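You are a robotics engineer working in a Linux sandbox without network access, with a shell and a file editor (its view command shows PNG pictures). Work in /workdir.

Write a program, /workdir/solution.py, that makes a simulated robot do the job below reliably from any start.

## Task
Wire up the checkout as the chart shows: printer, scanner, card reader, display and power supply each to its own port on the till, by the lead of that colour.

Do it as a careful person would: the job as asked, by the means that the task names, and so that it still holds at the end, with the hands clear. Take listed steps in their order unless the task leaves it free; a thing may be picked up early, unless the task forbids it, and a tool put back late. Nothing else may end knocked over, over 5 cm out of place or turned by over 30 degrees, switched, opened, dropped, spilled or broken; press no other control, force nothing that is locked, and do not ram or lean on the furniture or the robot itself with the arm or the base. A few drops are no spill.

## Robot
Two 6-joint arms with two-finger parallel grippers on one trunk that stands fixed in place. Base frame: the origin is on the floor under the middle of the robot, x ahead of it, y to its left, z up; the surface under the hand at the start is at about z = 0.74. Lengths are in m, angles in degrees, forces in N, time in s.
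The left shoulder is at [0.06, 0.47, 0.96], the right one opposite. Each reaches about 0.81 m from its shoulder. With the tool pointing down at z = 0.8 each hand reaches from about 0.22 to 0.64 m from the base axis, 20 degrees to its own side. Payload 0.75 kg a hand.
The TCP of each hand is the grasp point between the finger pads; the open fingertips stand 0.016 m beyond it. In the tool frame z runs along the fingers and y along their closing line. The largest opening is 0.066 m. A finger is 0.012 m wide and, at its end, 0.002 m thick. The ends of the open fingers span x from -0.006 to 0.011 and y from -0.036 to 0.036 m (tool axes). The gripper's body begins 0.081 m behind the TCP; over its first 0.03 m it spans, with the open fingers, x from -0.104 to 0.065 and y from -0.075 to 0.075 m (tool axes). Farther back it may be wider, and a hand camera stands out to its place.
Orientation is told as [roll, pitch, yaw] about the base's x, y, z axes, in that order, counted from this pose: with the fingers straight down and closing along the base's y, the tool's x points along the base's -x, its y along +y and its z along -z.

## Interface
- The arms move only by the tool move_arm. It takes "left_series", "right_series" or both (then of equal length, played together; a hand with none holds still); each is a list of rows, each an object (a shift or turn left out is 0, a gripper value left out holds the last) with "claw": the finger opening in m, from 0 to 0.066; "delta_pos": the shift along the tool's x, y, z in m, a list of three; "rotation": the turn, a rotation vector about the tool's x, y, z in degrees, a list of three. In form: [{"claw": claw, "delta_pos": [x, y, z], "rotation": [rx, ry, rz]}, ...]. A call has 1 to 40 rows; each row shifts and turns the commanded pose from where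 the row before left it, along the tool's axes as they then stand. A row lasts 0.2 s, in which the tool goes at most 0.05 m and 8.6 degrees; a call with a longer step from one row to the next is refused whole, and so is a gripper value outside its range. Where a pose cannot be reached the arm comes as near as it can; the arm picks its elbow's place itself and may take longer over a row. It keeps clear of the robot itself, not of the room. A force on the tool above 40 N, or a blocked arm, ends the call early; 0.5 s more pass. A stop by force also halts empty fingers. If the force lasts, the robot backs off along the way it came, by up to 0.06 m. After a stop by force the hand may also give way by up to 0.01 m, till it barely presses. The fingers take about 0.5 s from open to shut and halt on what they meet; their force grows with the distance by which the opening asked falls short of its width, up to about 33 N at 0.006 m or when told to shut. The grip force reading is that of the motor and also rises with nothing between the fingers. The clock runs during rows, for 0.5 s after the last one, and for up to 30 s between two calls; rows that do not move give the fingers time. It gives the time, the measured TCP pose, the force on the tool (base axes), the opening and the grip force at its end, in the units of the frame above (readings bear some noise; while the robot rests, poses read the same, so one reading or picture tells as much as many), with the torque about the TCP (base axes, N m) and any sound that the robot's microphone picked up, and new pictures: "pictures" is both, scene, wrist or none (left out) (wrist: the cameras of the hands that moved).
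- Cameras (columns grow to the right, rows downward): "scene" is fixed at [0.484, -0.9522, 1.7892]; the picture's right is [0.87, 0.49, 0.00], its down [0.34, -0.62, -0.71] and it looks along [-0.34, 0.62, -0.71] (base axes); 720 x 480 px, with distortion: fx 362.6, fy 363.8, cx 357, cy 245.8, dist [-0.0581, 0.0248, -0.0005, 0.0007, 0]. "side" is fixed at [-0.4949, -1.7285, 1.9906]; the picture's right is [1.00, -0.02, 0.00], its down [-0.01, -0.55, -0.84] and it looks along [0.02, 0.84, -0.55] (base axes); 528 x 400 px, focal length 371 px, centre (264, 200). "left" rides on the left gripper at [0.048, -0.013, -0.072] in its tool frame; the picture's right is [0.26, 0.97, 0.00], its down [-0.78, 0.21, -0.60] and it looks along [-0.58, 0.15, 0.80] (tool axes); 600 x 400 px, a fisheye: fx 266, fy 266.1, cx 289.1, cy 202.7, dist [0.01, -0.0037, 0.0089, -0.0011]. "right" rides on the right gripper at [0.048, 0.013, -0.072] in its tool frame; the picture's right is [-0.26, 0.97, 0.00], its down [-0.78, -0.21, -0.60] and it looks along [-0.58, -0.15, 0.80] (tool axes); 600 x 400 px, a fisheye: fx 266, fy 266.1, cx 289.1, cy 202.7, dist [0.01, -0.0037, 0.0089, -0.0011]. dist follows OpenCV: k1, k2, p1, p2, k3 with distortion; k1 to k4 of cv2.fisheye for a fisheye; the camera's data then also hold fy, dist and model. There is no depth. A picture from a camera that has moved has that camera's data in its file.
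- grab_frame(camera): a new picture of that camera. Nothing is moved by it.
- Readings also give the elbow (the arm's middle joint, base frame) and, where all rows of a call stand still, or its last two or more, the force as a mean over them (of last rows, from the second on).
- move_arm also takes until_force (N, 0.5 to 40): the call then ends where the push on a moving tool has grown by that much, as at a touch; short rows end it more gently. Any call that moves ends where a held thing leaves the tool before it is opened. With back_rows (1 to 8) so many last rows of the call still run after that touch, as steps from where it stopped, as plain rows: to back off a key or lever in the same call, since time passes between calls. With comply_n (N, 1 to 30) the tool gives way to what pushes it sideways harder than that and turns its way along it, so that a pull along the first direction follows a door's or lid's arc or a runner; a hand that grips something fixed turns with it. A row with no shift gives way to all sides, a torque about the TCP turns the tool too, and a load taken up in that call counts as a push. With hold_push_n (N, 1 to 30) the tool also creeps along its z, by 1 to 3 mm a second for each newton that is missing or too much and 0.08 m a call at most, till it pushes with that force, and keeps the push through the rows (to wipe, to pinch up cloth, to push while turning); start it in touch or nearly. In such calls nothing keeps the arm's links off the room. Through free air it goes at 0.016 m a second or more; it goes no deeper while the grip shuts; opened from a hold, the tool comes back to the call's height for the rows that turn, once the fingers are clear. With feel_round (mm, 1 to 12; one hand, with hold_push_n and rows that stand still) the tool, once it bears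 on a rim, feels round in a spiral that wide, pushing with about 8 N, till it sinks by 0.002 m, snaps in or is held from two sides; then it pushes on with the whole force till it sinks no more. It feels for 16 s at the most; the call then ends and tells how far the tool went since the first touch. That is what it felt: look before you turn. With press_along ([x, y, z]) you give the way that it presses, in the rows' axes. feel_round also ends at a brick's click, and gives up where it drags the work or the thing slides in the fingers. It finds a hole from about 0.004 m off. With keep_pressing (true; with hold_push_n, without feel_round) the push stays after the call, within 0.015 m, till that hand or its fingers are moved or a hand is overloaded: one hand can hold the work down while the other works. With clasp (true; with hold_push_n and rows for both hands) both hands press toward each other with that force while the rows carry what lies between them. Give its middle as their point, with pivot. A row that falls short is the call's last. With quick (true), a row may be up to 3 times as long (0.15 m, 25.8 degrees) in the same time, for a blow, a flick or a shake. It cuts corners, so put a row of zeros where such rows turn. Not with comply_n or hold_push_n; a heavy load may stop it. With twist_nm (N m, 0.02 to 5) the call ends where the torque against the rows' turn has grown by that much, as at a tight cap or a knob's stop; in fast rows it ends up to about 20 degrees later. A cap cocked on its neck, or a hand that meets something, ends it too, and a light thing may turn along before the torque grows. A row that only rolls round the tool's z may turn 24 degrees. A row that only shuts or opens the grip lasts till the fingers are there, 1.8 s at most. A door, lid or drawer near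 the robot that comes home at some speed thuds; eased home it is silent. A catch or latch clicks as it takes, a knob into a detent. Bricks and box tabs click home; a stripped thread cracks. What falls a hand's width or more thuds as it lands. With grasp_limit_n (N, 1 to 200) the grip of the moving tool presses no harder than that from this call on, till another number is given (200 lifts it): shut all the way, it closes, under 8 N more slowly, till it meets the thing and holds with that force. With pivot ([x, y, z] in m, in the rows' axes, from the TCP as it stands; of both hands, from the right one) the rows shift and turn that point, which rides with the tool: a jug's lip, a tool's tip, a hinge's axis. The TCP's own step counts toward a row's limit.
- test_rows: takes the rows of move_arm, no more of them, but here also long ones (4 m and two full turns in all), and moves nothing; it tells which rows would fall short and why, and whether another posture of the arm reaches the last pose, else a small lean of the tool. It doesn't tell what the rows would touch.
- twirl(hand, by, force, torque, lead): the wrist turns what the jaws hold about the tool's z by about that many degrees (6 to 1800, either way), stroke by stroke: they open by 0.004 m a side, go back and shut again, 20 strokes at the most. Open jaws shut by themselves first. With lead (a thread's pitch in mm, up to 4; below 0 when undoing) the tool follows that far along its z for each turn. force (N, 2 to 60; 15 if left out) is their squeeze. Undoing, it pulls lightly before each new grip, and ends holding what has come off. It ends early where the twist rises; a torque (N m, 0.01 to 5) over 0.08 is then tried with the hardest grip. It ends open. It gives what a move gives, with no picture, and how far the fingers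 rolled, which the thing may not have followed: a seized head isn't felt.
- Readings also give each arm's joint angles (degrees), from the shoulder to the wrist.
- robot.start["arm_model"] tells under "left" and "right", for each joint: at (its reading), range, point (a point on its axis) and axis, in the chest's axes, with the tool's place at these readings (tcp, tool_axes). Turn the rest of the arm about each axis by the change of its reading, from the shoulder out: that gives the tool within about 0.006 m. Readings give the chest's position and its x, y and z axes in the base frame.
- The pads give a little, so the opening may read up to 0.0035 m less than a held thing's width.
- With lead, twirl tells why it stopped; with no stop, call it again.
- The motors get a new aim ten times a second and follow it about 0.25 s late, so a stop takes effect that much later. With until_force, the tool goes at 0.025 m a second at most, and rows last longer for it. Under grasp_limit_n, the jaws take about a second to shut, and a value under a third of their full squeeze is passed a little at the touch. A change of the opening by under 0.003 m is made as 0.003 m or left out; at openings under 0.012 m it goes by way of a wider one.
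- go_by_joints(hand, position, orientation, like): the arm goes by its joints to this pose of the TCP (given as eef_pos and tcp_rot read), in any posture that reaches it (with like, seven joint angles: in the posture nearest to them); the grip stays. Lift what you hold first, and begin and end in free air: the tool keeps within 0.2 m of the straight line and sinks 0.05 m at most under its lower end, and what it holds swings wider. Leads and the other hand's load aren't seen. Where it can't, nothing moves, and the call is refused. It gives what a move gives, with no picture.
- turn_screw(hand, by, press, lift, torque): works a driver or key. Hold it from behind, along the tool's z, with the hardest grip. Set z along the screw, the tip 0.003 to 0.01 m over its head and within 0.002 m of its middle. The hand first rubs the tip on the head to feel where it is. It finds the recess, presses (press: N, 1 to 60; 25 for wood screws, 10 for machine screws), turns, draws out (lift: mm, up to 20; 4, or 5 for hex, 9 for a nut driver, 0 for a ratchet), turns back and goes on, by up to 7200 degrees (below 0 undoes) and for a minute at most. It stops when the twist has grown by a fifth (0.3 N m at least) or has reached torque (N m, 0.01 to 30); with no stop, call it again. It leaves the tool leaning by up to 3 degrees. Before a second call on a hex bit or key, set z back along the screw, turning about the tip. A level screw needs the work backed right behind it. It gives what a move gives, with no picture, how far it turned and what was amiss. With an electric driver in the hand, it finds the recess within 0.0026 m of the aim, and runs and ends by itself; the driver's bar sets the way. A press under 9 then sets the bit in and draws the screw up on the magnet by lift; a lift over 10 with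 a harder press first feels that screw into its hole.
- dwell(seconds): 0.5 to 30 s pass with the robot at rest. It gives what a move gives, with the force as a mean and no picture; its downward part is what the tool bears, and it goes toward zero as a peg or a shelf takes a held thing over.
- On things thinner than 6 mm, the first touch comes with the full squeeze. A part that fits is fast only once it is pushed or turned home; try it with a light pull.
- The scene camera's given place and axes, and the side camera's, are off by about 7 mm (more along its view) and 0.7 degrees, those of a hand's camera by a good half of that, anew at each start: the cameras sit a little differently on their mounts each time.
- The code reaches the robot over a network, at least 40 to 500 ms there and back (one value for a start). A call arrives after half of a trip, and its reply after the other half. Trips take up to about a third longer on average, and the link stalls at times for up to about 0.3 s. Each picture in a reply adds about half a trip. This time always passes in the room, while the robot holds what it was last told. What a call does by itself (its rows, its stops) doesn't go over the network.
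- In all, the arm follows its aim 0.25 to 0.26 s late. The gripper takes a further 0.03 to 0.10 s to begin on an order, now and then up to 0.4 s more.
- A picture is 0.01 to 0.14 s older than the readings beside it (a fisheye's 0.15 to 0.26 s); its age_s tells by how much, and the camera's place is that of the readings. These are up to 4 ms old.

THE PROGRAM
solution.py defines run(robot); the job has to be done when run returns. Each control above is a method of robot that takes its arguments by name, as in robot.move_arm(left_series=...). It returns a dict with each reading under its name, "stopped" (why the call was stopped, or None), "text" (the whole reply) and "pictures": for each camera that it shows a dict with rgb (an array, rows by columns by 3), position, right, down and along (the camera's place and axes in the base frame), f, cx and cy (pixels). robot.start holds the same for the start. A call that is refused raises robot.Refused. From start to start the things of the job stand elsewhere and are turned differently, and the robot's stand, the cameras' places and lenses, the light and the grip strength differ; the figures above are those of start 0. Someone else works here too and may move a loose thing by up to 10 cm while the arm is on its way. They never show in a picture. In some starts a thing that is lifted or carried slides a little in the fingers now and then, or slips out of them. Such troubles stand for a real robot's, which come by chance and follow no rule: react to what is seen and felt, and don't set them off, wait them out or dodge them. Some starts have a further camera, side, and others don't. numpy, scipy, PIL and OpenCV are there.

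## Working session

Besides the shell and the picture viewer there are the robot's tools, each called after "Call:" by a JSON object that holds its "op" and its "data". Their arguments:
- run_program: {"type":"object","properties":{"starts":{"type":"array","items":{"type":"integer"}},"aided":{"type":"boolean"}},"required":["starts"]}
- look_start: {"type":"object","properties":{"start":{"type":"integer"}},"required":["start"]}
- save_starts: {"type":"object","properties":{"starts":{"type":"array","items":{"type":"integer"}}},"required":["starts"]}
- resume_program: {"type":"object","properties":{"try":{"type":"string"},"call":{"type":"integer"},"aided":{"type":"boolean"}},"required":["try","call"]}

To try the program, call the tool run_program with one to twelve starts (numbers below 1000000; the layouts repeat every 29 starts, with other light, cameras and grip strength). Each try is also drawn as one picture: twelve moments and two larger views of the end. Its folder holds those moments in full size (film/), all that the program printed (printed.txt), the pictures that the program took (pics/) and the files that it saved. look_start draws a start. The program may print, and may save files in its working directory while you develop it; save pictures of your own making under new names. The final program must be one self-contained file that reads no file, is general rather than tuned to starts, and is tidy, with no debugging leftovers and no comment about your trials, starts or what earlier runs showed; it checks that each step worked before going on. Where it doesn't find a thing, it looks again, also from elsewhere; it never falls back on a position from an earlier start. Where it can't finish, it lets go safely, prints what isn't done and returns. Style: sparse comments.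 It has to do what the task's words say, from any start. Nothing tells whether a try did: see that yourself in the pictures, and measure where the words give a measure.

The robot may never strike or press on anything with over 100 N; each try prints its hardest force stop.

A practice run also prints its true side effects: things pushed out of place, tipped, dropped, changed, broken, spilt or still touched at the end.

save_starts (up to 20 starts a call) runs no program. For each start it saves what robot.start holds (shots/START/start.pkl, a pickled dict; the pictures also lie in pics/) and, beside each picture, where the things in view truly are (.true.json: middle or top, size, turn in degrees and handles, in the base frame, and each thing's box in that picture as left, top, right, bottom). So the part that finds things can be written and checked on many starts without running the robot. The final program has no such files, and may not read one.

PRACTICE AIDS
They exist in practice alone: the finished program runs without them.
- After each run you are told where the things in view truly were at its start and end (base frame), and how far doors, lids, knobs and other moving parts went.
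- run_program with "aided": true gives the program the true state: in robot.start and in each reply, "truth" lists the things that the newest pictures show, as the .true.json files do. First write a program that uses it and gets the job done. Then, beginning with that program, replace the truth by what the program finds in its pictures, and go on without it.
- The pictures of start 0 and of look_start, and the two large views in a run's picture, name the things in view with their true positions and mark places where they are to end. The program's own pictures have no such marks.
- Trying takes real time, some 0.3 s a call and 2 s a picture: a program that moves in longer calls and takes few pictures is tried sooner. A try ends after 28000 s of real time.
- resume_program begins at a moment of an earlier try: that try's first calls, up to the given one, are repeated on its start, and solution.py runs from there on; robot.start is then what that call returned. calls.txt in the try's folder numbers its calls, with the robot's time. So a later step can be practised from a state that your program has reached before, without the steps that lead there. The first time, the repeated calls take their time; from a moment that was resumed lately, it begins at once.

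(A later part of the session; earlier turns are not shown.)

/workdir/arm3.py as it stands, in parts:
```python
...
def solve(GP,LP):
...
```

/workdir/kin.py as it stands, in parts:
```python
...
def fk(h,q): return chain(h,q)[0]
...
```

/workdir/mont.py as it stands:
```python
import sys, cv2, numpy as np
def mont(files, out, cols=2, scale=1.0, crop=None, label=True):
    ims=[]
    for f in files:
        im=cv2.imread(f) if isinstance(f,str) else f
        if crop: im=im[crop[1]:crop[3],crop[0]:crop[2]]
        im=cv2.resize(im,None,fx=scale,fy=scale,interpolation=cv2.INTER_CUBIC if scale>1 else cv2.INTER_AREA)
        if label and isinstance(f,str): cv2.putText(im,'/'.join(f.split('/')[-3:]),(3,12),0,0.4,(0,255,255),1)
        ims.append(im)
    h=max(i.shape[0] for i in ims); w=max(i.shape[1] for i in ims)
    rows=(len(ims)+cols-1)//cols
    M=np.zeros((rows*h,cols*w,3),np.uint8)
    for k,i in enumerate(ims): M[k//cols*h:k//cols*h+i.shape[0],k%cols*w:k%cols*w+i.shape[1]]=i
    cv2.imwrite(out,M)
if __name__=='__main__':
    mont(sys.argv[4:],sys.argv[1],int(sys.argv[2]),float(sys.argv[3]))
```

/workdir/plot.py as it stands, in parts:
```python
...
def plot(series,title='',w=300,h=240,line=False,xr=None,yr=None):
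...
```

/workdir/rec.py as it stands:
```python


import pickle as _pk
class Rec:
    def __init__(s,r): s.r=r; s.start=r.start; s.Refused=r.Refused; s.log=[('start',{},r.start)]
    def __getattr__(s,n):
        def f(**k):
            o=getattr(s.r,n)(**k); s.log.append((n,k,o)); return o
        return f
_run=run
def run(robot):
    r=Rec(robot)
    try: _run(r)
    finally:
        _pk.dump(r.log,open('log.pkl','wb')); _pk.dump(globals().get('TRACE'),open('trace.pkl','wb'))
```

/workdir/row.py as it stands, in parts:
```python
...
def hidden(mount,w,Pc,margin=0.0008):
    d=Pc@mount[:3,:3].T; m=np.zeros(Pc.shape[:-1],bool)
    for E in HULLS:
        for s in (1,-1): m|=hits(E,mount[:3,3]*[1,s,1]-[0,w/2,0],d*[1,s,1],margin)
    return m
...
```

View /workdir/v/a.png

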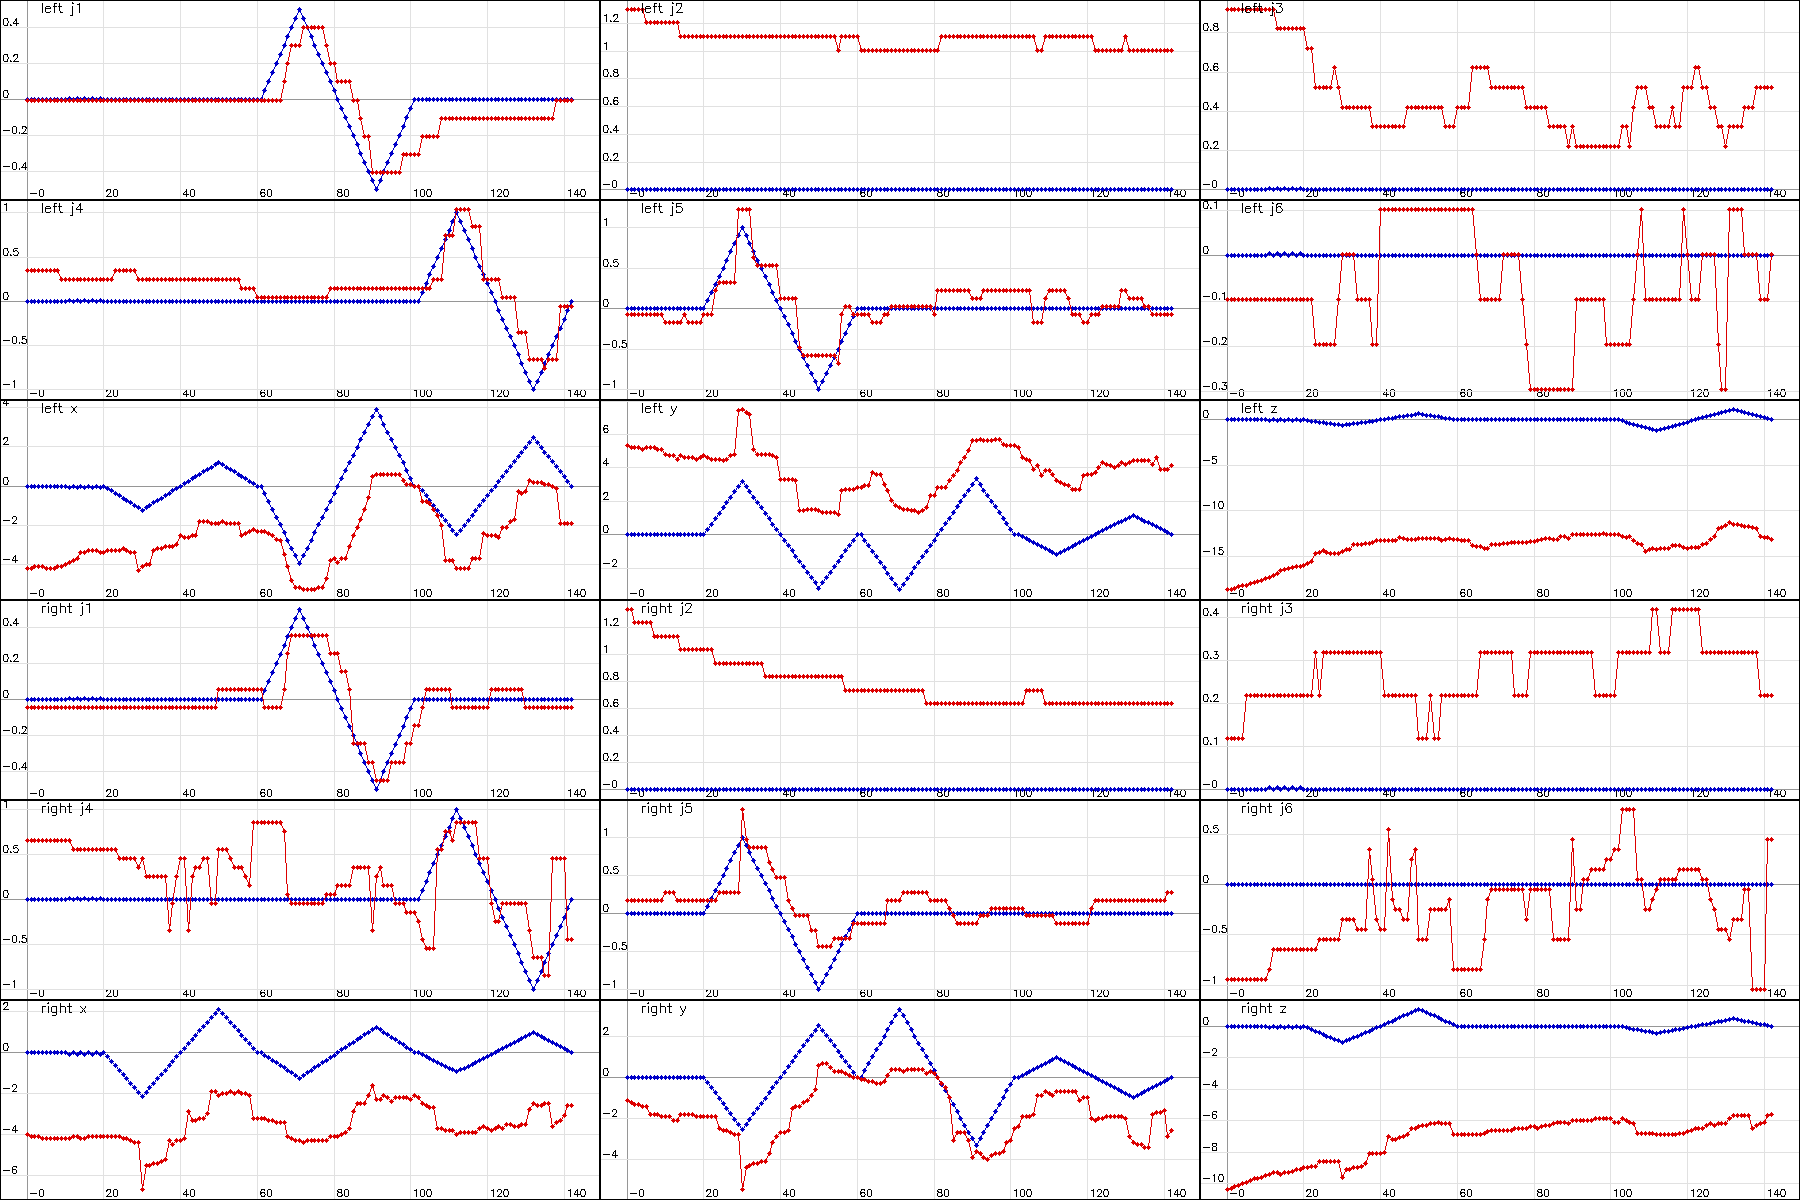

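```bash
mkdir -p /workdir/src; cd /workdir/src; cat > a_geom.py <<'E'
"""Wires up the checkout: each lead is found, taken by its plugs and pushed into its two sockets.

All places are kept in the frame of the row of devices: its origin is on the table below the till's
middle port, x goes into the devices, y to the left and z up. The hand cameras measure that frame.
"""
from itertools import combinations

import cv2
import numpy as np
from scipy.optimize import least_squares
from scipy.spatial import ConvexHull
from scipy.spatial.transform import Rotation

MM, DEG = 1e-3, np.pi / 180
UNIT = np.array([MM] * 3 + [DEG] * 3)
DOWN = np.diag([-1.0, 1.0, -1.0])


# ---- Geometry ----

def frame(rotation=np.eye(3), position=(0, 0, 0)):
    pose = np.eye(4)
    pose[:3, :3], pose[:3, 3] = rotation, position
    return pose


def shift(x=0, y=0, z=0):
    return frame(position=(x, y, z))


def rot_y(a):
    c, s = np.cos(a), np.sin(a)
    return np.array([[c, 0, s], [0, 1, 0], [-s, 0, c]])


def rot_z(a):
    c, s = np.cos(a), np.sin(a)
    return np.array([[c, -s, 0], [s, c, 0], [0, 0, 1]])


def twist(v):
    return frame(cv2.Rodrigues(np.array(v[3:6], float))[0], v[:3])


def untwist(pose):
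    return np.r_[pose[:3, 3], Rotation.from_matrix(pose[:3, :3]).as_rotvec()]


def inv(pose):
    return frame(pose[:3, :3].T, -pose[:3, :3].T @ pose[:3, 3])


def apply(pose, points):
    return np.asarray(points) @ pose[:3, :3].T + pose[:3, 3]


def unit(v):
    return v / (np.linalg.norm(v, axis=-1, keepdims=True) + 1e-12)


def orthonormal(columns):
    u, _, vt = np.linalg.svd(np.array(columns, float).T)
    return u @ vt


def hand_pose(position, pitch=0, yaw=0):
    return frame(rot_z(yaw * DEG) @ rot_y(pitch * DEG) @ DOWN, position)


def between(a, b, u):
    turn = untwist(inv(a) @ b) * [0, 0, 0, u, u, u]
    return frame((a @ twist(turn))[:3, :3], a[:3, 3] + u * (b[:3, 3] - a[:3, 3]))


def linearise(f, n):
    r = f(np.zeros(n))
    return r, np.stack([(f(step) - r) / 1e-3 for step in np.eye(n) * 1e-3], 1)


# ---- Kinematics (base frame; side is +1 for the left arm, -1 for the right) ----

UPPER_ARM, FOREARM, HAND = np.array([0.0596, 0, 0.3]), 0.3, 0.1998
LIMITS = np.array([[-175, -104, 2, -175, -105, -175], [175, 70, 178, 175, 126, 175]]) * DEG


def chain(side, q):
    """The tool's pose, and a point on each joint's axis with the axis."""
    shoulder = np.array([0.06, 0.47 * side, 0.96])
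    r1 = rot_z(-side * q[0])
    r3 = r1 @ rot_y(q[1] + q[2])
    r4 = r3 @ rot_z(-side * q[3])
    r6 = r4 @ rot_y(q[4]) @ rot_z(-side * q[5])
    elbow = shoulder + r1 @ rot_y(q[1]) @ UPPER_ARM
    wrist = elbow + r3[:, 2] * FOREARM
    axes = [[0, 0, -side], r1[:, 1], r1[:, 1], -side * r3[:, 2], r4[:, 1], -side * r6[:, 2]]
    return frame(r6, wrist + r6[:, 2] * HAND), np.array([shoulder] * 2 + [elbow] + [wrist] * 3), np.array(axes)


def forward(side, q):
    return chain(side, q)[0]


def inverse(side, pose):
    """Joint angles for a pose; beyond its reach the arm is stretched toward it."""
    w = pose[:3, 3] - pose[:3, 2] * HAND - [0.06, 0.47 * side, 0.96]
    upper, bend = np.linalg.norm(UPPER_ARM), np.arctan2(UPPER_ARM[0], UPPER_ARM[2])
    elbow = np.arccos(np.clip((w @ w - upper ** 2 - FOREARM ** 2) / (2 * upper * FOREARM), -1, 1))
    azimuth = np.arctan2(w[1], w[0])
    q2 = np.arctan2(np.hypot(w[0], w[1]), w[2]) - bend
    q2 -= np.arctan2(FOREARM * np.sin(elbow), upper + FOREARM * np.cos(elbow))
    m = (rot_z(azimuth) @ rot_y(q2 + elbow + bend)).T @ pose[:3, :3]
    return np.array([-side * azimuth, q2, elbow + bend, -side * np.arctan2(m[1, 2], m[0, 2]),
                     np.arccos(np.clip(m[2, 2], -1, 1)), -side * np.arctan2(m[2, 1], -m[2, 0])])


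def jacobian(side, q, point):
    _, on_axis, axes = chain(side, q)
    return np.vstack([np.cross(axes, point - on_axis).T, axes.T])


def weight_torques(side, q):
    tool, on_axis, axes = chain(side, q)
    shoulder, elbow, wrist = on_axis[1:4]
    links = [(0.8, 0.3 * shoulder + 0.7 * elbow, 2), (0.7, 0.4 * elbow + 0.6 * wrist, 3),
             (0.65, wrist + 0.09 * tool[:3, 2] - 0.013 * tool[:3, 0], 6)]
    return sum(np.sum(np.cross(at - on_axis, [0, 0, -9.81 * mass]) * axes, 1) * (np.arange(6) < joints)
               for mass, at, joints in links)
E
cat > b_view.py <<'E'


# ---- Pictures ----

def sample(image, uv):
    grid = uv.astype(np.float32).reshape(uv.shape[0], -1, 2)
    values = cv2.remap(image, grid, None, cv2.INTER_LINEAR, borderMode=cv2.BORDER_REPLICATE)
    return values.reshape(uv.shape[:-1] + image.shape[2:])


def blocked(planes, eye, rays, margin=0.0):
    """Which segments from eye to eye + ray pass through the convex solid with these planes."""
    slope = rays @ planes[:, :3].T
    at = (margin - planes[:, :3] @ eye - planes[:, 3]) / np.where(np.abs(slope) < 1e-12, 1e-12, slope)
    return np.where(slope < 0, at, 0).max(-1, initial=0) < np.where(slope > 0, at, 1).min(-1, initial=1)


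# One finger in the tool frame (mm), with y counted from its pad.
BLADE = [(-0.65, 0, 15.3), (9, 0, 15.3), (8.6, 1.5, 16), (-0.65, 1.5, 15.3), (-26.1, 7, -54),
         (18, 21.8, -30), (18, 5, -30), (-24, 27, -54), (15, 7, -54)]
KNUCKLE = [(x, y, z) for y in (8, 29) for x, z in ((18, -32), (25, -39), (27, -50), (19, -90), (-24, -90), (-24, -52))]
FINGER = [ConvexHull(np.array(part) * MM).equations for part in (BLADE, KNUCKLE)]
FINGER_EDGES = [((-0.65, -0.09, 15.2), (-26.1, 6.98, -54), (-1, -1, 0), np.linspace(0.03, 0.9, 24)),
                ((-0.65, -0.09, 15.2), (11, 0.08, 15.47), (0, -1, 1), np.linspace(0.2, 0.8, 5)),
                ((8.6, 0.96, 17.5), (18, 21.75, -30), (1, 1, 1), np.linspace(0.04, 0.6, 16))]


class Edges:
    """Points on edges, each with the edge's direction, its outward normal and the sign of its contrast."""

    def __init__(self, rows):
        self.at, self.along, self.out, self.sign = (np.array(column, float) for column in zip(*rows))


class View:
    """A hand camera's picture with the arm's state; camera is its pose in the row's frame."""

    def __init__(self, picture, arm):
        self.rgb = cv2.GaussianBlur(picture['rgb'].astype(np.float32), (0, 0), 0.7)
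        self.grey = self.rgb.mean(2)
        self.focal = np.array([picture['f'], picture['fy']])
        self.centre = np.array([picture['cx'], picture['cy']])
        self.lens = picture['dist']
        self.arm, self.q, self.reading, self.opening = arm, arm.q, arm.reading, arm.opening
        self.camera = arm.pose() @ arm.mount

    def pixels(self, points):
        radius = np.hypot(points[..., 0], points[..., 1]) + 1e-12
        angle = np.arctan2(radius, points[..., 2])
        a2, k = angle * angle, self.lens
        bent = angle * (1 + a2 * (k[0] + a2 * (k[1] + a2 * (k[2] + a2 * k[3]))))
        return points[..., :2] * (bent / radius)[..., None] * self.focal + self.centre

    def framed(self, uv, margin=6):
        inside = (uv > margin).all(-1) & (uv < np.array(self.grey.shape[::-1]) - 1 - margin).all(-1)
        return inside & (np.linalg.norm(uv - self.centre, axis=-1) < 290)

    def sees(self, points, margin=1.2 * MM):
        """Which points (camera frame) are in the picture and not behind a finger."""
        seen = self.framed(self.pixels(points))
        rays = points @ self.arm.mount[:3, :3].T
        for mirror in ([1, 1, 1], [1, -1, 1]):
            for part in FINGER:
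                seen &= ~blocked(part, self.arm.mount[:3, 3] * mirror - [0, self.opening / 2, 0], rays * mirror, margin)
        return seen

    def find_edges(self, edges, pose, reach):
        """Searches across each edge of a model at pose (camera frame): where found, normal, strength, px per mm."""
        uv = self.pixels(apply(pose, edges.at))
        along = unit(self.pixels(apply(pose, edges.at + 1e-4 * edges.along)) - uv)
        normal = along[:, ::-1] * [1, -1]
        scale = np.sum(normal * (self.pixels(apply(pose, edges.at + MM * edges.out)) - uv), 1)
        normal *= np.sign(scale)[:, None]
        steps = np.arange(-reach - 1, reach + 1.01, 0.5)
        grid = uv[:, None, None] + steps[:, None, None] * normal[:, None, None] + [[-1], [0], [1]] * along[:, None, None]
        profile = sample(self.grey, grid).mean(2)
        rise = (profile[:, 2:] - profile[:, :-2]) * edges.sign[:, None]
        peak = (rise[:, 1:-1] >= rise[:, :-2]) & (rise[:, 1:-1] >= rise[:, 2:])
        k = np.argmax(peak * rise[:, 1:-1] * np.exp(-0.5 * (steps[2:-2] / reach) ** 2), 1)
        i = np.arange(len(uv))
        a, b, c = rise[i, k], rise[i, k + 1], rise[i, k + 2]
        offset = steps[k + 2] + 0.5 * np.clip(0.5 * (a - c) / np.minimum(a - 2 * b + c, -1e-6), -1, 1)
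        return uv + offset[:, None] * normal, normal, b * peak[i, k], np.abs(scale)

    def misfit(self, points, found, normal):
        return np.sum((self.pixels(points) - found) * normal, 1)


def robust_fit(residuals, x, spread, scale):
    """Gauss-Newton steps with Cauchy weights and a prior about zero. Gives x, the misfits and their information."""
    for _ in range(4):
        r, jac = linearise(lambda d: residuals(x + d), len(x))
        weighted = jac.T / (scale ** 2 + r ** 2)
        x = x - np.linalg.solve(weighted @ jac + np.diag(spread ** -2.0), weighted @ r + x / spread ** 2)
    return x, residuals(x), weighted @ jac


def fit_mount(views, guess):
    """The camera's true place on the hand, from the outlines of the fingers."""
    models = [Edges([((np.add(a, np.subtract(b, a) * u) * MM + [0, view.opening / 2, 0]) * mirror,
                      unit(np.subtract(b, a)) * mirror, np.multiply(out, mirror), 1)
                     for mirror in ([1, 1, 1], [1, -1, 1]) for a, b, out, us in FINGER_EDGES for u in us])
              for view in views]
    x = np.zeros(6)
    for reach in (30, 20, 12, 8, 5, 3, 3):
        found = []
        for view, edges in zip(views, models):
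            uv, normal, strength, _ = view.find_edges(edges, inv(guess @ twist(x * UNIT)), reach)
            far_side = (edges.at[:, 1] * guess[1, 3] > 0) & (edges.out[:, 0] <= 0) & (view.opening < 0.03)
            use = (strength > 8) & view.framed(uv) & ~far_side
            found.append((view, edges.at[use], uv[use], normal[use]))
        x, r, _ = robust_fit(lambda x: np.concatenate([view.misfit(apply(inv(guess @ twist(x * UNIT)), at), uv, normal)
                                                       for view, at, uv, normal in found]),
                             x, np.array([2.5, 2.5, 5, 0.3, 0.3, 0.3]), max(reach / 10, 0.3))
    return guess @ twist(x * UNIT), np.sum(np.abs(r) < 0.5) / sum(len(edges.at) for edges in models)
E
cat > c_row.py <<'E'


# ---- The row of devices ----

# The sockets from left to right (printer, scanner, the till's five, card reader, display, power supply),
# each with the lead that the chart gives it.
SOCKET_Y = np.array([345, 195, 90, 45, 0, -45, -90, -185, -290, -385]) * MM
SOCKET_LEAD = ['grey', 'red', 'grey', 'red', 'blue', 'yellow', 'black', 'blue', 'yellow', 'black']
SOCKET_Z = 40 * MM
PALE_DEVICES = (0, 8)
HOLE = {'grey': (6.72, 2.88), 'red': (6.72, 2.88), 'blue': (6.62, 4.53), 'yellow': (7.63, 2.88), 'black': (3.06, 3.06)}
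DARK_FEET = ((195, 33), (0, 118), (-185, 35), (-385, 28))


def row_edges():
    rows = []
    for k, y in enumerate(SOCKET_Y / MM):
        plate, (a, b) = 1 if k in PALE_DEVICES else -1, HOLE[SOCKET_LEAD[k]]
        for s in (1, -1):
            rows += [((0, y + u, 40.1 + 9.65 * s), (0, 1, 0), (0, 0, s), plate) for u in np.linspace(-12, 12, 7)]
            rows += [((0, y + 15.1 * s, 40 + u), (0, 0, 1), (0, s, 0), plate) for u in (-6, -2, 2, 6)]
            if a > b:
                rows += [((0, y + u * a, 40 + b * s), (0, 1, 0), (0, 0, s), 1) for u in (-0.45, 0, 0.45)]
                rows += [((0, y + a * s, 40), (0, 0, 1), (0, s, 0), 1)]
            else:
                rows += [((0, y + a * s * c, 40 + a * s * n), (0, -n, c), (0, s * c, s * n), 1)
                         for c, n in ((1, 0), (0.707, 0.707), (0, 1), (-0.707, 0.707))]
    for y, half in DARK_FEET:
        rows += [((1.6, y + u, 1), (0, 1, 0), (0, 0, -1), 1) for u in np.linspace(6 - half, half - 6, half // 5)]
    return Edges([(np.array(at) * MM, *rest) for at, *rest in rows])


ROW = row_edges()


def track_row(view, camera, spread, reaches, hidden=None):
    """Refines the camera's pose on the row's edges. Gives it, its information, and the edges met and looked for."""
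    x = np.zeros(6)
    for reach in reaches:
        to_camera = inv(camera @ twist(x * UNIT))
        uv, normal, strength, scale = view.find_edges(ROW, to_camera, reach)
        visible = view.sees(apply(to_camera, ROW.at)) & (scale > 0.55)
        if hidden:
            visible &= ~hidden(apply(to_camera, ROW.at))
        use = visible & (strength > 3)
        if use.sum() < 12:
            return camera, np.zeros((6, 6)), 0, max(visible.sum(), 1)
        x, r, information = robust_fit(
            lambda x: view.misfit(apply(inv(camera @ twist(x * UNIT)), ROW.at[use]), uv[use], normal[use]),
            x, spread, max(reach / 8, 0.25))
    return camera @ twist(x * UNIT), information, np.sum(np.abs(r) < 0.6), visible.sum()


def search_row(view, camera, span):
    """The shift of the camera, within span (mm), at which the row's edges show best."""
    use = view.sees(apply(inv(camera), ROW.at))
    if use.sum() < 12:
        return camera
    axes = [np.arange(-s, s + 0.1, step) * MM for s, step in zip(span, (3, 1.5, 1.5))]
    shifts = np.stack(np.meshgrid(*axes), -1).reshape(-1, 1, 3)
    a, b = (sample(view.grey, view.pixels(apply(inv(camera), ROW.at[use] + s * ROW.out[use] - shifts)))
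            for s in (1.3 * MM, -1.3 * MM))
    score = np.tanh((a - b) * ROW.sign[use] / (0.15 * (a + b) + 2)).sum(1)
    return shift(*shifts[score.argmax(), 0]) @ camera


def plate_peaks(view):
    """Likely socket plates: their (y, z) on the assumed front of the row, their pixels and their scores."""
    y, z = np.meshgrid(view.camera[1, 3] + 0.3 - np.arange(600) * MM, 0.12 - np.arange(170) * MM)
    points = apply(inv(view.camera), np.stack([0 * y, y, z], -1))
    uv = view.pixels(points)
    image = np.log(sample(view.grey, uv) + 8)
    best = np.full(image.shape, -1, np.float32)
    for size in (0.68, 0.76, 0.85, 0.95, 1.07, 1.2, 1.35, 1.5):
        a, b = int(21 * size), int(15 * size)
        u, v = np.abs(np.meshgrid(np.arange(-a, a + 1) / size, np.arange(-b, b + 1) / size))
        plate = cv2.GaussianBlur(((u < 15) & (v < 10)) - 0.7 * ((u < 5.5) & (v < 2.8)), (0, 0), 1)
        padded = cv2.copyMakeBorder(image, b, b, a, a, cv2.BORDER_REPLICATE)
        best = np.maximum(best, cv2.matchTemplate(padded, plate.astype(np.float32), cv2.TM_CCOEFF_NORMED))
    window = np.ones((15, 25))
    best[cv2.erode(view.sees(points).astype(np.uint8), window) == 0] = -1
    i, j = np.nonzero((best == cv2.dilate(best, window)) & (best > 0.5))
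    top = np.argsort(-best[i, j])[:14]
    i, j = i[top], j[top]
    return np.c_[y[i, j], z[i, j]], uv[i, j], best[i, j]


def lock_row(view):
    """The camera's pose from the plates in a picture of the till, when the row's place is only roughly known."""
    places, uv, scores = plate_peaks(view)
    places = places - [view.camera[1, 3], 0]
    matches = {}
    for three in combinations(np.argsort(-places[:, 0]), 3):
        y, z = places[list(three)].T
        gaps = -np.diff(y)
        if gaps.min() < 0.025 or gaps.max() > 0.075 or abs(z[1] - np.interp(-y[1], -y[::2], z[::2])) > 0.003:
            continue
        for first in (2, 3, 4):
            pairs = dict(zip(range(first, first + 3), three))
            for grown in (0.06, 0.11, 0.16):
                known, (y, z) = SOCKET_Y[list(pairs)], places[list(pairs.values())].T
                terms = np.vstack([np.c_[known, np.ones(len(y)), -known * y], [0, 0, 0.0015]])
                h = np.linalg.lstsq(terms, np.r_[y, 0], rcond=None)[0]
                want_y = (h[0] * SOCKET_Y + h[1]) / (1 + h[2] * SOCKET_Y)
                want_z = np.c_[want_y, np.ones(10)] @ np.linalg.lstsq(np.c_[y, np.ones(len(y))], z, rcond=None)[0]
                for k in set(range(10)) - set(pairs) - set(PALE_DEVICES):
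                    gap = np.abs(known - SOCKET_Y[k]).min()
                    off = np.hypot(places[:, 0] - want_y[k], 1.5 * (places[:, 1] - want_z[k]))
                    if gap < grown and off.min() < 0.003 + 0.1 * gap:
                        pairs[k] = off.argmin()
            matches[tuple(sorted(pairs.items()))] = scores[list(pairs.values())].sum()
    best = None, 0
    for pairs in sorted(matches, key=matches.get)[-3:]:
        sockets, peaks = np.array(pairs).T
        points = np.c_[0 * sockets, SOCKET_Y[sockets], SOCKET_Z + 0 * sockets]
        start = view.camera[:3, 3] * [1, 0, 1] + [0, np.mean(SOCKET_Y[sockets] - places[peaks, 0]), 0]

        def camera(x):
            return frame((twist(x) @ view.camera)[:3, :3], start + x[:3])

        fit = least_squares(lambda x: np.r_[(view.pixels(apply(inv(camera(x)), points)) - uv[peaks]).ravel(),
                                            x / [0.05, 0.1, 0.008, 0.07, 0.06, 0.08]], np.zeros(6))
        pose, _, met, sought = track_row(view, camera(fit.x), np.array([15.0] * 3 + [4] * 3), (4, 3, 2))
        if met > max(best[1], 0.75 * sought, 110):
            best = pose, met
    return best[0]
E
cat > d_arm.py <<'E'


# ---- The arms ----

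class Trouble(Exception):
    """A step did not work."""


class Arm:
    """One arm. The motors' readings are corrected by what its camera has measured."""

    def __init__(self, robot, name, side):
        self.robot, self.name, self.side = robot, name, side
        self.mount = frame(orthonormal([[0.2567 * side, 0.9665, 0], [-0.776, 0.2062 * side, -0.596],
                                        [-0.5761, 0.1529 * side, 0.803]]), [0.0482, -0.0129 * side, -0.0728])
        self.row = shift(0.495, 0.035, 0.74)
        self.zeros, self.flange, self.trim = np.zeros(6), np.eye(4), np.eye(4)
        self.take(robot.start)
        self.command, self.lead = self.reading, np.zeros(6)

    def take(self, reply):
        self.reply = reply
        turn = Rotation.from_euler('xyz', reply[self.name + '_tcp_rot'], degrees=True).as_matrix()
        self.reading = frame(turn @ DOWN, reply[self.name + '_eef_pos'])
        self.q = np.delete(reply[self.name + '_joint angles'], 2) * DEG
        self.opening = reply[self.name + '_opening']
        self.force = np.array(reply[self.name + '_wrist_force'])

    def corrected(self, q, reading, zeros):
        return forward(self.side, q + zeros) @ inv(forward(self.side, q)) @ reading

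    def pose(self):
        return inv(self.row) @ self.corrected(self.q, self.reading, self.zeros) @ self.flange @ self.trim

    def joints_for(self, pose):
        return inverse(self.side, self.row @ pose @ inv(self.flange @ self.trim)) - self.zeros

    def reaches(self, pose, margin=0):
        q = self.joints_for(pose)
        inside = (q > LIMITS[0] + 4 * DEG).all() and (q < LIMITS[1] - 4 * DEG).all()
        return inside and q[2] > (30 + margin) * DEG and q[4] > 12 * DEG

    def sag(self, q):
        """How far each joint hangs off its aim, and the half width of its friction's dead band."""
        load = weight_torques(self.side, q)
        hang = load * [0, 0.165, 0.12, 0.6, 0.6, 0]
        band = np.abs(load) * [0, 0.135, 0.17, 0, 0, 0] + [0.12, 0, 0, 0.2, 0.2, 0.1]
        return hang * DEG, band * DEG

    def send(self, aims, claw=None, **options):
        """Plays joint aims as rows; long steps are split."""
        rows = []
        for q in aims:
            target = forward(self.side, q)
            step = untwist(inv(self.command) @ target)
            parts = int(max(np.linalg.norm(step[:3]) / 0.048, np.linalg.norm(step[3:]) / (8.3 * DEG))) + 1
            for pose in [between(self.command, target, (i + 1) / parts) for i in range(parts)]:
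                step, self.command = untwist(inv(self.command) @ pose), pose
                rows.append({'delta_pos': step[:3].tolist(), 'rotation': (step[3:] / DEG).tolist()})
        if claw is not None:
            rows[0]['claw'] = float(claw)
        for first in range(0, len(rows), 40):
            extra = options if first + 40 >= len(rows) else {}
            self.take(self.robot.move_arm(**{self.name + '_series': rows[first:first + 40]}, **extra))
            if self.reply['stopped']:
                self.command = forward(self.side, self.q - self.sag(self.q)[0])
                raise Trouble(self.reply['stopped'])

    def jump(self, pose):
        """Goes by the joints, through free air; this also fixes the commanded pose."""
        q = self.joints_for(pose)
        target = forward(self.side, q - self.sag(q)[0])
        angles = Rotation.from_matrix(target[:3, :3] @ DOWN).as_euler('xyz', degrees=True)
        self.take(self.robot.go_by_joints(hand=self.name, position=target[:3, 3].tolist(), orientation=angles.tolist(),
                                          like=np.insert(q / DEG, 2, 0).tolist()))
        self.command = target

    def aims_along(self, path):
        """Aims that lead each joint along the path by its friction, and then let it rest."""
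        aims, way, before = [], np.zeros(6), self.q
        for q in path:
            hang, band = self.sag(q)
            way = np.clip(way + (q - before) / (0.15 * DEG), -1, 1)
            aims.append(q - hang + way * band)
            before = q
        return aims + [aims[-1], q - hang]

    def move(self, *poses, step=0.04, turn=7.5, claw=None, **options):
        path, here = [], self.pose()
        for pose in poses:
            gap = untwist(inv(here) @ pose)
            count = int(max(np.linalg.norm(gap[:3]) / step, np.linalg.norm(gap[3:]) / (turn * DEG))) + 1
            path += [self.joints_for(between(here, pose, (i + 1) / count)) for i in range(count)]
            here = pose
        self.send(self.aims_along(path), claw, **options)

    def grip(self, claw, **options):
        self.take(self.robot.move_arm(**{self.name + '_series': [{'claw': float(claw)}]}, **options))

    def look(self):
        reply = self.robot.move_arm(**{self.name + '_series': [{}]}, pictures='wrist')
        self.take(reply)
        return View(reply['pictures'][self.name], self)


def calibrate(arms, sightings):
    """Fits the row's place and each arm's true joint zeros to the camera poses that the row has shown."""
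    spread = np.r_[50, 100, 2, 3, np.tile([1.2, 0.5, 0.5, 3, 2, 2.5, 0.7, 0.7, 0.8, 0.2, 0.2, 0.1], len(arms))]

    def unpack(x):
        row = frame(rot_z(x[3] * DEG), x[:3] * MM + [0.495, 0.035, 0.74])
        return row, {arm: (part[:6] * DEG, twist(part[6:] * UNIT)) for arm, part in zip(arms, x[4:].reshape(-1, 12))}

    def residuals(x):
        row, parts = unpack(x)
        out = [x / spread]
        for view, weight in sightings:
            zeros, flange = parts[view.arm]
            camera = view.arm.corrected(view.q, view.reading, zeros) @ flange @ view.arm.mount
            out.append(weight @ (untwist(inv(row @ view.camera) @ camera) / UNIT))
        return np.concatenate(out)

    x = np.zeros(len(spread))
    for step in range(5):
        r, jac = linearise(lambda d: residuals(x + d), len(x))
        misfit = np.sum(r[len(x):].reshape(-1, 6) ** 2, 1)
        weight = np.r_[np.ones(len(x)), np.repeat(1 / (1 + misfit / 20 * (step > 1)), 6)]
        x -= np.linalg.solve(jac.T * weight @ jac, jac.T * weight @ r)
    row, parts = unpack(x)
    for arm in arms:
        arm.row, (arm.zeros, arm.flange), arm.trim = row, parts[arm], np.eye(4)
    return misfit
E
cat > e_job.py <<'E'


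# ---- The job ----

class Job:
    def __init__(self, robot):
        self.arms = [Arm(robot, 'left', 1), Arm(robot, 'right', -1)]
        self.sightings = []

    def in_base(self, arm, x, y, z, pitch=0, yaw=0):
        """A pose given in the base frame, with y and yaw toward the arm's own side."""
        return inv(arm.row) @ hand_pose((x, y * arm.side, z), pitch, yaw * arm.side)

    def park(self, arm):
        arm.move(self.in_base(arm, 0.3, 0.4, 0.98))

    def measure_mount(self, arm):
        for y in (0.3, 0.2, 0.4):
            arm.move(self.in_base(arm, 0.33, y, 0.96, 10), claw=0.066)
            wide = arm.look()
            arm.grip(0.02)
            mount, quality = fit_mount([wide, arm.look()], arm.mount)
            TRACE.append(('mount', arm.name, quality))
            if quality > 0.4:
                arm.mount = mount
                return arm.grip(0.066)
        raise Trouble(f'the {arm.name} camera does not show the fingers clearly')

    def sight(self, view, camera):
        """Adds a picture of the row to the calibration."""
        camera, information, met, sought = track_row(view, camera, np.array([10.0] * 3 + [2] * 3), (5, 3, 3, 2))
        TRACE.append(('sight', view.arm.name, met, sought))
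        if met < max(0.75 * sought, 30):
            return False
        view.camera = camera
        doubt = np.linalg.inv(information + 1e-3 * np.eye(6)) + np.diag([0.3] * 3 + [0.06] * 3) ** 2
        self.sightings.append((view, np.linalg.cholesky(np.linalg.inv(doubt)).T))
        TRACE.append(('misfit', calibrate(self.arms, self.sightings)))
        return True

    def survey(self, arm):
        for x, y in ((0.37, 0.06), (0.33, 0.0), (0.33, 0.14), (0.3, 0.07)):
            arm.move(self.in_base(arm, x, y, 0.92, -45))
            view = arm.look()
            camera = lock_row(view)
            if camera is not None and self.sight(view, camera):
                break
        else:
            raise Trouble('the till is not in sight')
        middle = 0.07 * arm.side
        for y, z, pitch, yaw in ((0.15, 0.18, -45, 0), (0.27, 0.18, -45, 0), (0.2, 0.19, 0, 0), (0.15, 0.16, -25, -60),
                                 (0.03, 0.16, -25, 45)):
            pose = hand_pose((-0.14, y * arm.side, z), pitch, yaw * arm.side)
            if arm.reaches(pose):
                arm.move(pose)
                view = arm.look()
                self.sight(view, search_row(view, view.camera, (9, 12, 9)))
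        self.park(arm)

    def prepare(self):
        for arm in self.arms:
            arm.jump(self.in_base(arm, 0.33, 0.3, 0.98))
        for arm in self.arms:
            self.measure_mount(arm)
        for arm in self.arms:
            self.survey(arm)
E
cat > ../x1.py <<'E'


TRACE = []
def truth_plugs(reply, row, colour):
    out = []
    for t in reply.get('truth', []):
        if t['name'] == colour + ' plug':
            out.append(inv(row) @ frame(rot_z((t['yaw'] + 90) * DEG), t['centre']))
    return out
def run(robot):
    job = Job(robot); job.prepare()
    L, R = job.arms
    TRACE.append(('cal', L.row, [(a.zeros, a.flange, a.mount) for a in job.arms]))
    TILT = frame(rot_y(-25 * DEG) @ DOWN)
    for colour, arm, k in (('red', L, 1), ('yellow', L, 3), ('black', L, 2), ('blue', R, 7), ('grey', R, 7)):
        for plug in truth_plugs(robot.start, arm.row, colour):
            half = plug[2, 3]
            G = plug @ shift(0.002, 0, 0) @ TILT @ shift(-0.004, 0, -0.011)
            G[2, 3] += 0.0175 - (G[2, 3] - 0.0) - 0.0175 + 0.0195
            if not arm.reaches(G): continue
            def shot(tag):
                v = arm.look(); TRACE.append(('shot', colour, tag, arm.name, len(robot.log) - 1, v.camera, plug, arm.pose(), arm.opening))
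            arm.move(shift(z=0.16) @ G, claw=0.066); shot('high')
            arm.move(shift(z=0.06) @ G); shot('hover')
            arm.move(shift(z=0.03) @ G, claw=0.04); shot('low')
            arm.move(G, step=0.008); shot('down')
            TRACE.append(('err', untwist(inv(G) @ arm.pose()) / UNIT))
            arm.grip(0); shot('shut')
            arm.move(shift(z=0.04) @ G, step=0.02); shot('lift')
            S = shift(-0.0245 - 0.012, SOCKET_Y[k], SOCKET_Z) @ inv(plug) @ G
            arm.move(shift(z=0.08) @ G, shift(-0.04, 0, 0.05) @ S, shift(-0.02) @ S); shot('near')
            arm.move(S, step=0.006); shot('stand')
            TRACE.append(('err', untwist(inv(S) @ arm.pose()) / UNIT))
            arm.move(shift(-0.04, 0, 0.05) @ S, shift(z=0.08) @ G, shift(z=0.002) @ G)
            arm.grip(0.04)
            arm.move(shift(z=0.06) @ G); shot('after')
            arm.move(shift(z=0.16) @ G)
            job.park(arm)
            break
E
cat > ../build.sh <<'E'
#!/bin/bash
cd /workdir; cat src/[a-z]_*.py "$@" > solution.py; cat src/[a-z]_*.py > core.py; echo "TRACE=[]" >> core.py; python -m py_compile solution.py
E
chmod +x ../build.sh; ../build.sh x1.py rec.py; cd ..; python -c "
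from core import *
import kin
q=np.radians([56.7,45.7,64.6,-23.9,59.7,66.7])
print(np.abs(forward(1,q)-kin.fk('left',q)).max(),inverse(1,forward(1,q))-q,inverse(-1,forward(-1,q))-q,weight_torques(1,q))
q=inverse(-1,hand_pose([0.44,-0.33,0.85],-25)); print(q/DEG,weight_torques(-1,q))
"
```

```text
1.1102230246251565e-16 [ 0.00000000e+00 -3.33066907e-16  4.44089210e-16  0.00000000e+00
 -2.22044605e-16  0.00000000e+00] [ 0.00000000e+00 -3.33066907e-16  4.44089210e-16  0.00000000e+00
 -2.22044605e-16  0.00000000e+00] [ 0.00000000e+00  7.91325930e+00  3.11031529e+00  2.47271895e-01
  1.06382892e-01 -2.32744904e-03]
[ 25.34577727  10.86571964 124.18132352 -26.05437851  24.32397267
  47.2470132 ] [0.00000000e+00 4.66827908e+00 2.51194164e+00 9.60768331e-02
 2.15641506e-01 3.29711755e-17]
```

Call:
{"op": "run_program", "data": {"starts": [29,30,41,42], "aided": true}}

```text
start 29: the program ran to its end; ended at 219 s after 124 calls; force stops 0; side effects: none; picture: runs/008_start29/film.png
truly, at the start (base frame, m): grey lead middle [0.409, -0.145, 0.742]; grey plug middle [0.411, -0.242, 0.745], turned -151.0 degrees; grey plug middle [0.447, -0.222, 0.745], turned -151.0 degrees; red lead middle [0.45, 0.267, 0.742]; red plug middle [0.388, 0.386, 0.745], turned 25.0 degrees; red plug middle [0.424, 0.402, 0.745], turned 25.0 degrees; blue lead middle [0.303, -0.246, 0.743]; blue plug middle [0.3, -0.107, 0.746], turned -7.0 degrees; blue plug middle [0.34, -0.112, 0.746], turned -7.0 degrees; yellow lead middle [0.331, 0.292, 0.742]; yellow plug middle [0.304, 0.159, 0.745], turned 177.0 degrees; yellow plug middle [0.344, 0.156, 0.745], turned 177.0 degrees; black lead middle [0.407, -0.036, 0.743]; black plug middle [0.384, 0.045, 0.746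], turned 28.0 degrees; black plug middle [0.419, 0.063, 0.746], turned 28.0 degrees
truly, at the end (base frame, m): grey lead middle [0.403, -0.145, 0.743]; grey plug middle [0.412, -0.243, 0.745], turned -149.0 degrees; grey plug middle [0.446, -0.223, 0.745], turned -150.0 degrees; red lead middle [0.426, 0.258, 0.742]; red plug middle [0.382, 0.383, 0.745], turned 11.0 degrees; red plug middle [0.423, 0.398, 0.745], turned 10.0 degrees; blue lead middle [0.293, -0.245, 0.743]; blue plug middle [0.298, -0.109, 0.746], turned -6.0 degrees; blue plug middle [0.34, -0.112, 0.746], turned -10.0 degrees; yellow lead middle [0.238, 0.254, 0.741]; yellow plug middle [0.311, 0.14, 0.745], turned -146.0 degrees; yellow plug middle [0.361, 0.186, 0.745], turned -121.0 degrees; black lead middle [0.407, -0.037, 0.742]; black plug middle [0.384, 0.045, 0.746], turned 28.0 degrees; black plug middle [0.419, 0.063, 0.746], turned 28.0 degrees

start 30: the program ran to its end; ended at 203 s after 124 calls; force stops 0; side effects: none; picture: runs/008_start30/film.png
truly, at the start (base frame, m): grey lead middle [0.351, -0.172, 0.744]; grey plug middle [0.314, -0.301, 0.745], turned 178.0 degrees; grey plug middle [0.359, -0.31, 0.745], turned 174.0 degrees; red lead middle [0.336, 0.279, 0.743]; red plug middle [0.388, 0.405, 0.745], turned -26.0 degrees; red plug middle [0.422, 0.385, 0.745], turned -28.0 degrees; blue lead middle [0.392, -0.192, 0.743]; blue plug middle [0.287, -0.098, 0.746], turned 32.0 degrees; blue plug middle [0.324, -0.075, 0.747], turned 41.0 degrees; yellow lead middle [0.354, 0.203, 0.743]; yellow plug middle [0.304, 0.08, 0.745], turned 162.0 degrees; yellow plug middle [0.338, 0.065, 0.745], turned 166.0 degrees; black lead middle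 [0.453, -0.035, 0.742]; black plug middle [0.398, 0.087, 0.746], turned 21.0 degrees; black plug middle [0.435, 0.102, 0.746], turned 21.0 degrees
truly, at the end (base frame, m): grey lead middle [0.362, -0.175, 0.744]; grey plug middle [0.345, -0.309, 0.745], turned 173.0 degrees; grey plug middle [0.363, -0.31, 0.745], turned 173.0 degrees; red lead middle [0.317, 0.287, 0.743]; red plug middle [0.388, 0.406, 0.745], turned -32.0 degrees; red plug middle [0.425, 0.369, 0.745], turned -42.0 degrees; blue lead middle [0.372, -0.205, 0.744]; blue plug middle [0.289, -0.097, 0.747], turned 23.0 degrees; blue plug middle [0.325, -0.074, 0.746], turned 38.0 degrees; yellow lead middle [0.336, 0.204, 0.743]; yellow plug middle [0.303, 0.079, 0.746], turned 179.0 degrees; yellow plug middle [0.34, 0.061, 0.745], turned 177.0 degrees; black lead middle [0.453, -0.035, 0.742]; black plug middle [0.398, 0.087, 0.746], turned 21.0 degrees; black plug middle [0.435, 0.102, 0.746], turned 21.0 degrees

start 41: the program ran to its end; ended at 289 s after 148 calls; force stops 0; side effects: none; picture: runs/008_start41/film.png
truly, at the start (base frame, m): grey lead middle [0.405, -0.297, 0.745]; grey plug middle [0.364, -0.42, 0.745], turned 177.0 degrees; grey plug middle [0.42, -0.442, 0.746], turned 177.0 degrees; red lead middle [0.394, 0.249, 0.742]; red plug middle [0.332, 0.37, 0.745], turned 19.0 degrees; red plug middle [0.369, 0.383, 0.745], turned 19.0 degrees; blue lead middle [0.365, -0.28, 0.744]; blue plug middle [0.277, -0.172, 0.746], turned 28.0 degrees; blue plug middle [0.312, -0.152, 0.746], turned 30.0 degrees; yellow lead middle [0.22, 0.209, 0.742]; yellow plug middle [0.215, 0.072, 0.745], turned -174.0 degrees; yellow plug middle [0.255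, 0.077, 0.745], turned -174.0 degrees; black lead middle [0.347, -0.103, 0.742]; black plug middle [0.328, 0.035, 0.746], turned -15.0 degrees; black plug middle [0.367, 0.025, 0.746], turned -15.0 degrees; wiring chart middle [0.7, 0.03, 0.873], turned -91.0 degrees
truly, at the end (base frame, m): grey lead middle [0.385, -0.299, 0.745]; grey plug middle [0.361, -0.423, 0.745], turned -167.0 degrees; grey plug middle [0.411, -0.439, 0.746], turned -178.0 degrees; red lead middle [0.376, 0.24, 0.743]; red plug middle [0.335, 0.369, 0.745], turned 3.0 degrees; red plug middle [0.368, 0.375, 0.745], turned 15.0 degrees; blue lead middle [0.359, -0.277, 0.743]; blue plug middle [0.272, -0.169, 0.747], turned 17.0 degrees; blue plug middle [0.311, -0.149, 0.746], turned 35.0 degrees; yellow lead middle [0.246, 0.203, 0.742]; yellow plug middle [0.212, 0.068, 0.745], turned 172.0 degrees; yellow plug middle [0.252, 0.071, 0.745], turned 177.0 degrees; black lead middle [0.235, -0.009, 0.742]; black plug middle [0.358, 0.053, 0.746], turned -77.0 degrees; black plug middle [0.361, 0.025, 0.746], turned -84.0 degrees

start 42: the program ran to its end; ended at 238 s after 146 calls; force stops 0; side effects: none; picture: runs/008_start42/film.png
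truly, at the start (base frame, m): grey lead middle [0.427, -0.081, 0.742]; grey plug middle [0.399, -0.194, 0.745], turned 149.0 degrees; grey plug middle [0.434, -0.215, 0.745], turned 149.0 degrees; red lead middle [0.284, 0.372, 0.742]; red plug middle [0.324, 0.503, 0.745], turned -26.0 degrees; red plug middle [0.36, 0.485, 0.745], turned -26.0 degrees; blue lead middle [0.289, -0.152, 0.743]; blue plug middle [0.307, -0.015, 0.746], turned -16.0 degrees; blue plug middle [0.345, -0.026, 0.746], turned -16.0 degrees; yellow lead middle [0.333, 0.279, 0.742]; yellow plug middle [0.277, 0.154, 0.745], turned 164.0 degrees; yellow plug middle [0.315, 0.143, 0.745], turned 164.0 degrees; black lead middle [0.466, 0.075, 0.742]; black plug middle [0.422, 0.198, 0.746], turned 23.0 degrees; black plug middle [0.458, 0.214, 0.746], turned 23.0 degrees
truly, at the end (base frame, m): grey lead middle [0.388, -0.084, 0.745]; grey plug middle [0.402, -0.197, 0.745], turned 168.0 degrees; grey plug middle [0.435, -0.214, 0.745], turned 172.0 degrees; red lead middle [0.256, 0.379, 0.743]; red plug middle [0.33, 0.5, 0.745], turned -33.0 degrees; red plug middle [0.351, 0.466, 0.745], turned -29.0 degrees; blue lead middle [0.287, -0.152, 0.743]; blue plug middle [0.312, -0.017, 0.746], turned -19.0 degrees; blue plug middle [0.347, -0.025, 0.746], turned -16.0 degrees; yellow lead middle [0.232, 0.234, 0.74]; yellow plug middle [0.298, 0.12, 0.745], turned -148.0 degrees; yellow plug middle [0.324, 0.131, 0.745], turned -143.0 degrees; black lead middle [0.409, 0.087, 0.742]; black plug middle [0.431, 0.21, 0.746], turned 3.0 degrees; black plug middle [0.46, 0.218, 0.746], turned -5.0 degrees
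```

```bash
cd /workdir
cat > s1.py <<'E'
from core import *
import pickle,sys
from mont import mont
np.set_printoptions(precision=2,suppress=True,linewidth=200)
for st in (29,30,41,42):
    T=pickle.load(open(f'runs/008_start{st}/trace.pkl','rb'))
    print(st,[t[1:] for t in T if t[0]=='mount'],[(int(t[2]),int(t[3])) for t in T if t[0]=='sight'],[t[1] for t in T if t[0]=='misfit'][-1])
    print(np.array([t[1] for t in T if t[0]=='err']).round(1)[:,:3].tolist())
st=42
L=pickle.load(open(f'runs/008_start{st}/log.pkl','rb')); T=pickle.load(open(f'runs/008_start{st}/trace.pkl','rb'))
mont([L[t[4]][2]['pictures'][t[3]]['rgb'][::-1,::-1,::-1] for t in T if t[0]=='shot' and t[1]=='red'],'v/a.png',3)
print([(t[1],t[2],t[-1]) for t in T if t[0]=='shot' and t[2] in('shut','stand')])
E
python s1.py
```

```text
29 [('left', np.float64(0.7944444444444444)), ('right', np.float64(0.7888888888888889))] [(273, 276), (228, 231), (158, 159), (40, 40), (153, 153), (169, 170), (273, 276), (255, 256), (214, 218), (53, 53), (163, 166)] [4.75 0.9  3.36 5.83 5.41 2.39 1.28 2.21 2.19 2.58 4.89]
[[-1.6, 0.4, -0.6], [-0.9, 1.3, 0.4], [0.4, -0.9, -0.8], [1.6, 0.4, 1.8], [-1.4, 0.4, -1.6], [1.5, 1.2, 0.7], [-0.9, -0.2, -0.1], [1.3, -0.4, 0.1]]
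30 [('left', np.float64(0.8166666666666667)), ('right', np.float64(0.7888888888888889))] [(251, 251), (230, 230), (178, 178), (28, 28), (135, 135), (156, 156), (251, 251), (254, 255), (192, 192), (52, 53), (160, 160)] [ 1.96  1.64  2.7   1.15  2.16  4.21  7.36  2.79 26.88 34.25]
[[-0.3, 2.0, -0.3], [0.3, 1.4, -0.8], [-1.2, 0.5, -2.3], [-0.1, 0.9, 1.8], [-0.5, -0.7, -2.1], [-0.6, -0.9, 1.3], [-4.6, 2.4, -10.9], [0.6, -0.7, 1.1]]
41 [('left', np.float64(0.75)), ('right', np.float64(0.7833333333333333))] [(201, 207), (227, 229), (158, 159), (42, 42), (149, 151), (156, 156), (190, 191), (255, 255), (214, 215), (50, 50), (160, 160), (172, 172)] [2.45 1.65 0.72 1.66 2.69 1.53 6.56 8.76 7.1  7.6  6.9  2.19]
[[-0.9, 1.5, -0.7], [1.3, -0.7, 0.8], [0.4, 0.0, -3.0], [0.5, 0.3, 0.6], [-5.6, 4.6, -1.6], [-2.7, 4.7, -6.3], [0.1, 1.6, -0.9], [2.0, -0.6, -0.6], [-2.5, -1.1, -0.5], [2.6, -1.6, 0.5]]
42 [('left', np.float64(0.8055555555555556)), ('right', np.float64(0.8333333333333334))] [(248, 255), (229, 233), (171, 171), (35, 35), (151, 151), (178, 180), (254, 254), (254, 254), (206, 208), (53, 53), (156, 161)] [6.11 3.57 8.9  2.39 3.95 0.56 0.75 1.81 1.76 0.82 1.39]
[[0.3, 1.0, -0.3], [1.0, 0.8, 0.5], [-1.5, -0.0, -2.1], [2.2, 0.2, 0.3], [-0.6, 0.0, 0.6], [1.7, 0.7, 0.6], [-1.9, 1.7, -1.2], [0.7, -1.0, 1.3], [-1.2, -0.8, 1.2], [2.3, 0.8, 1.7]]
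[('red', 'shut', 0.016), ('red', 'stand', 0.016), ('yellow', 'shut', 0.0201), ('yellow', 'stand', 0.0201), ('black', 'shut', 0.0109), ('black', 'stand', 0.0109), ('blue', 'shut', 0.0139), ('blue', 'stand', 0.0139), ('grey', 'shut', 0.016), ('grey', 'stand', 0.016)]
```

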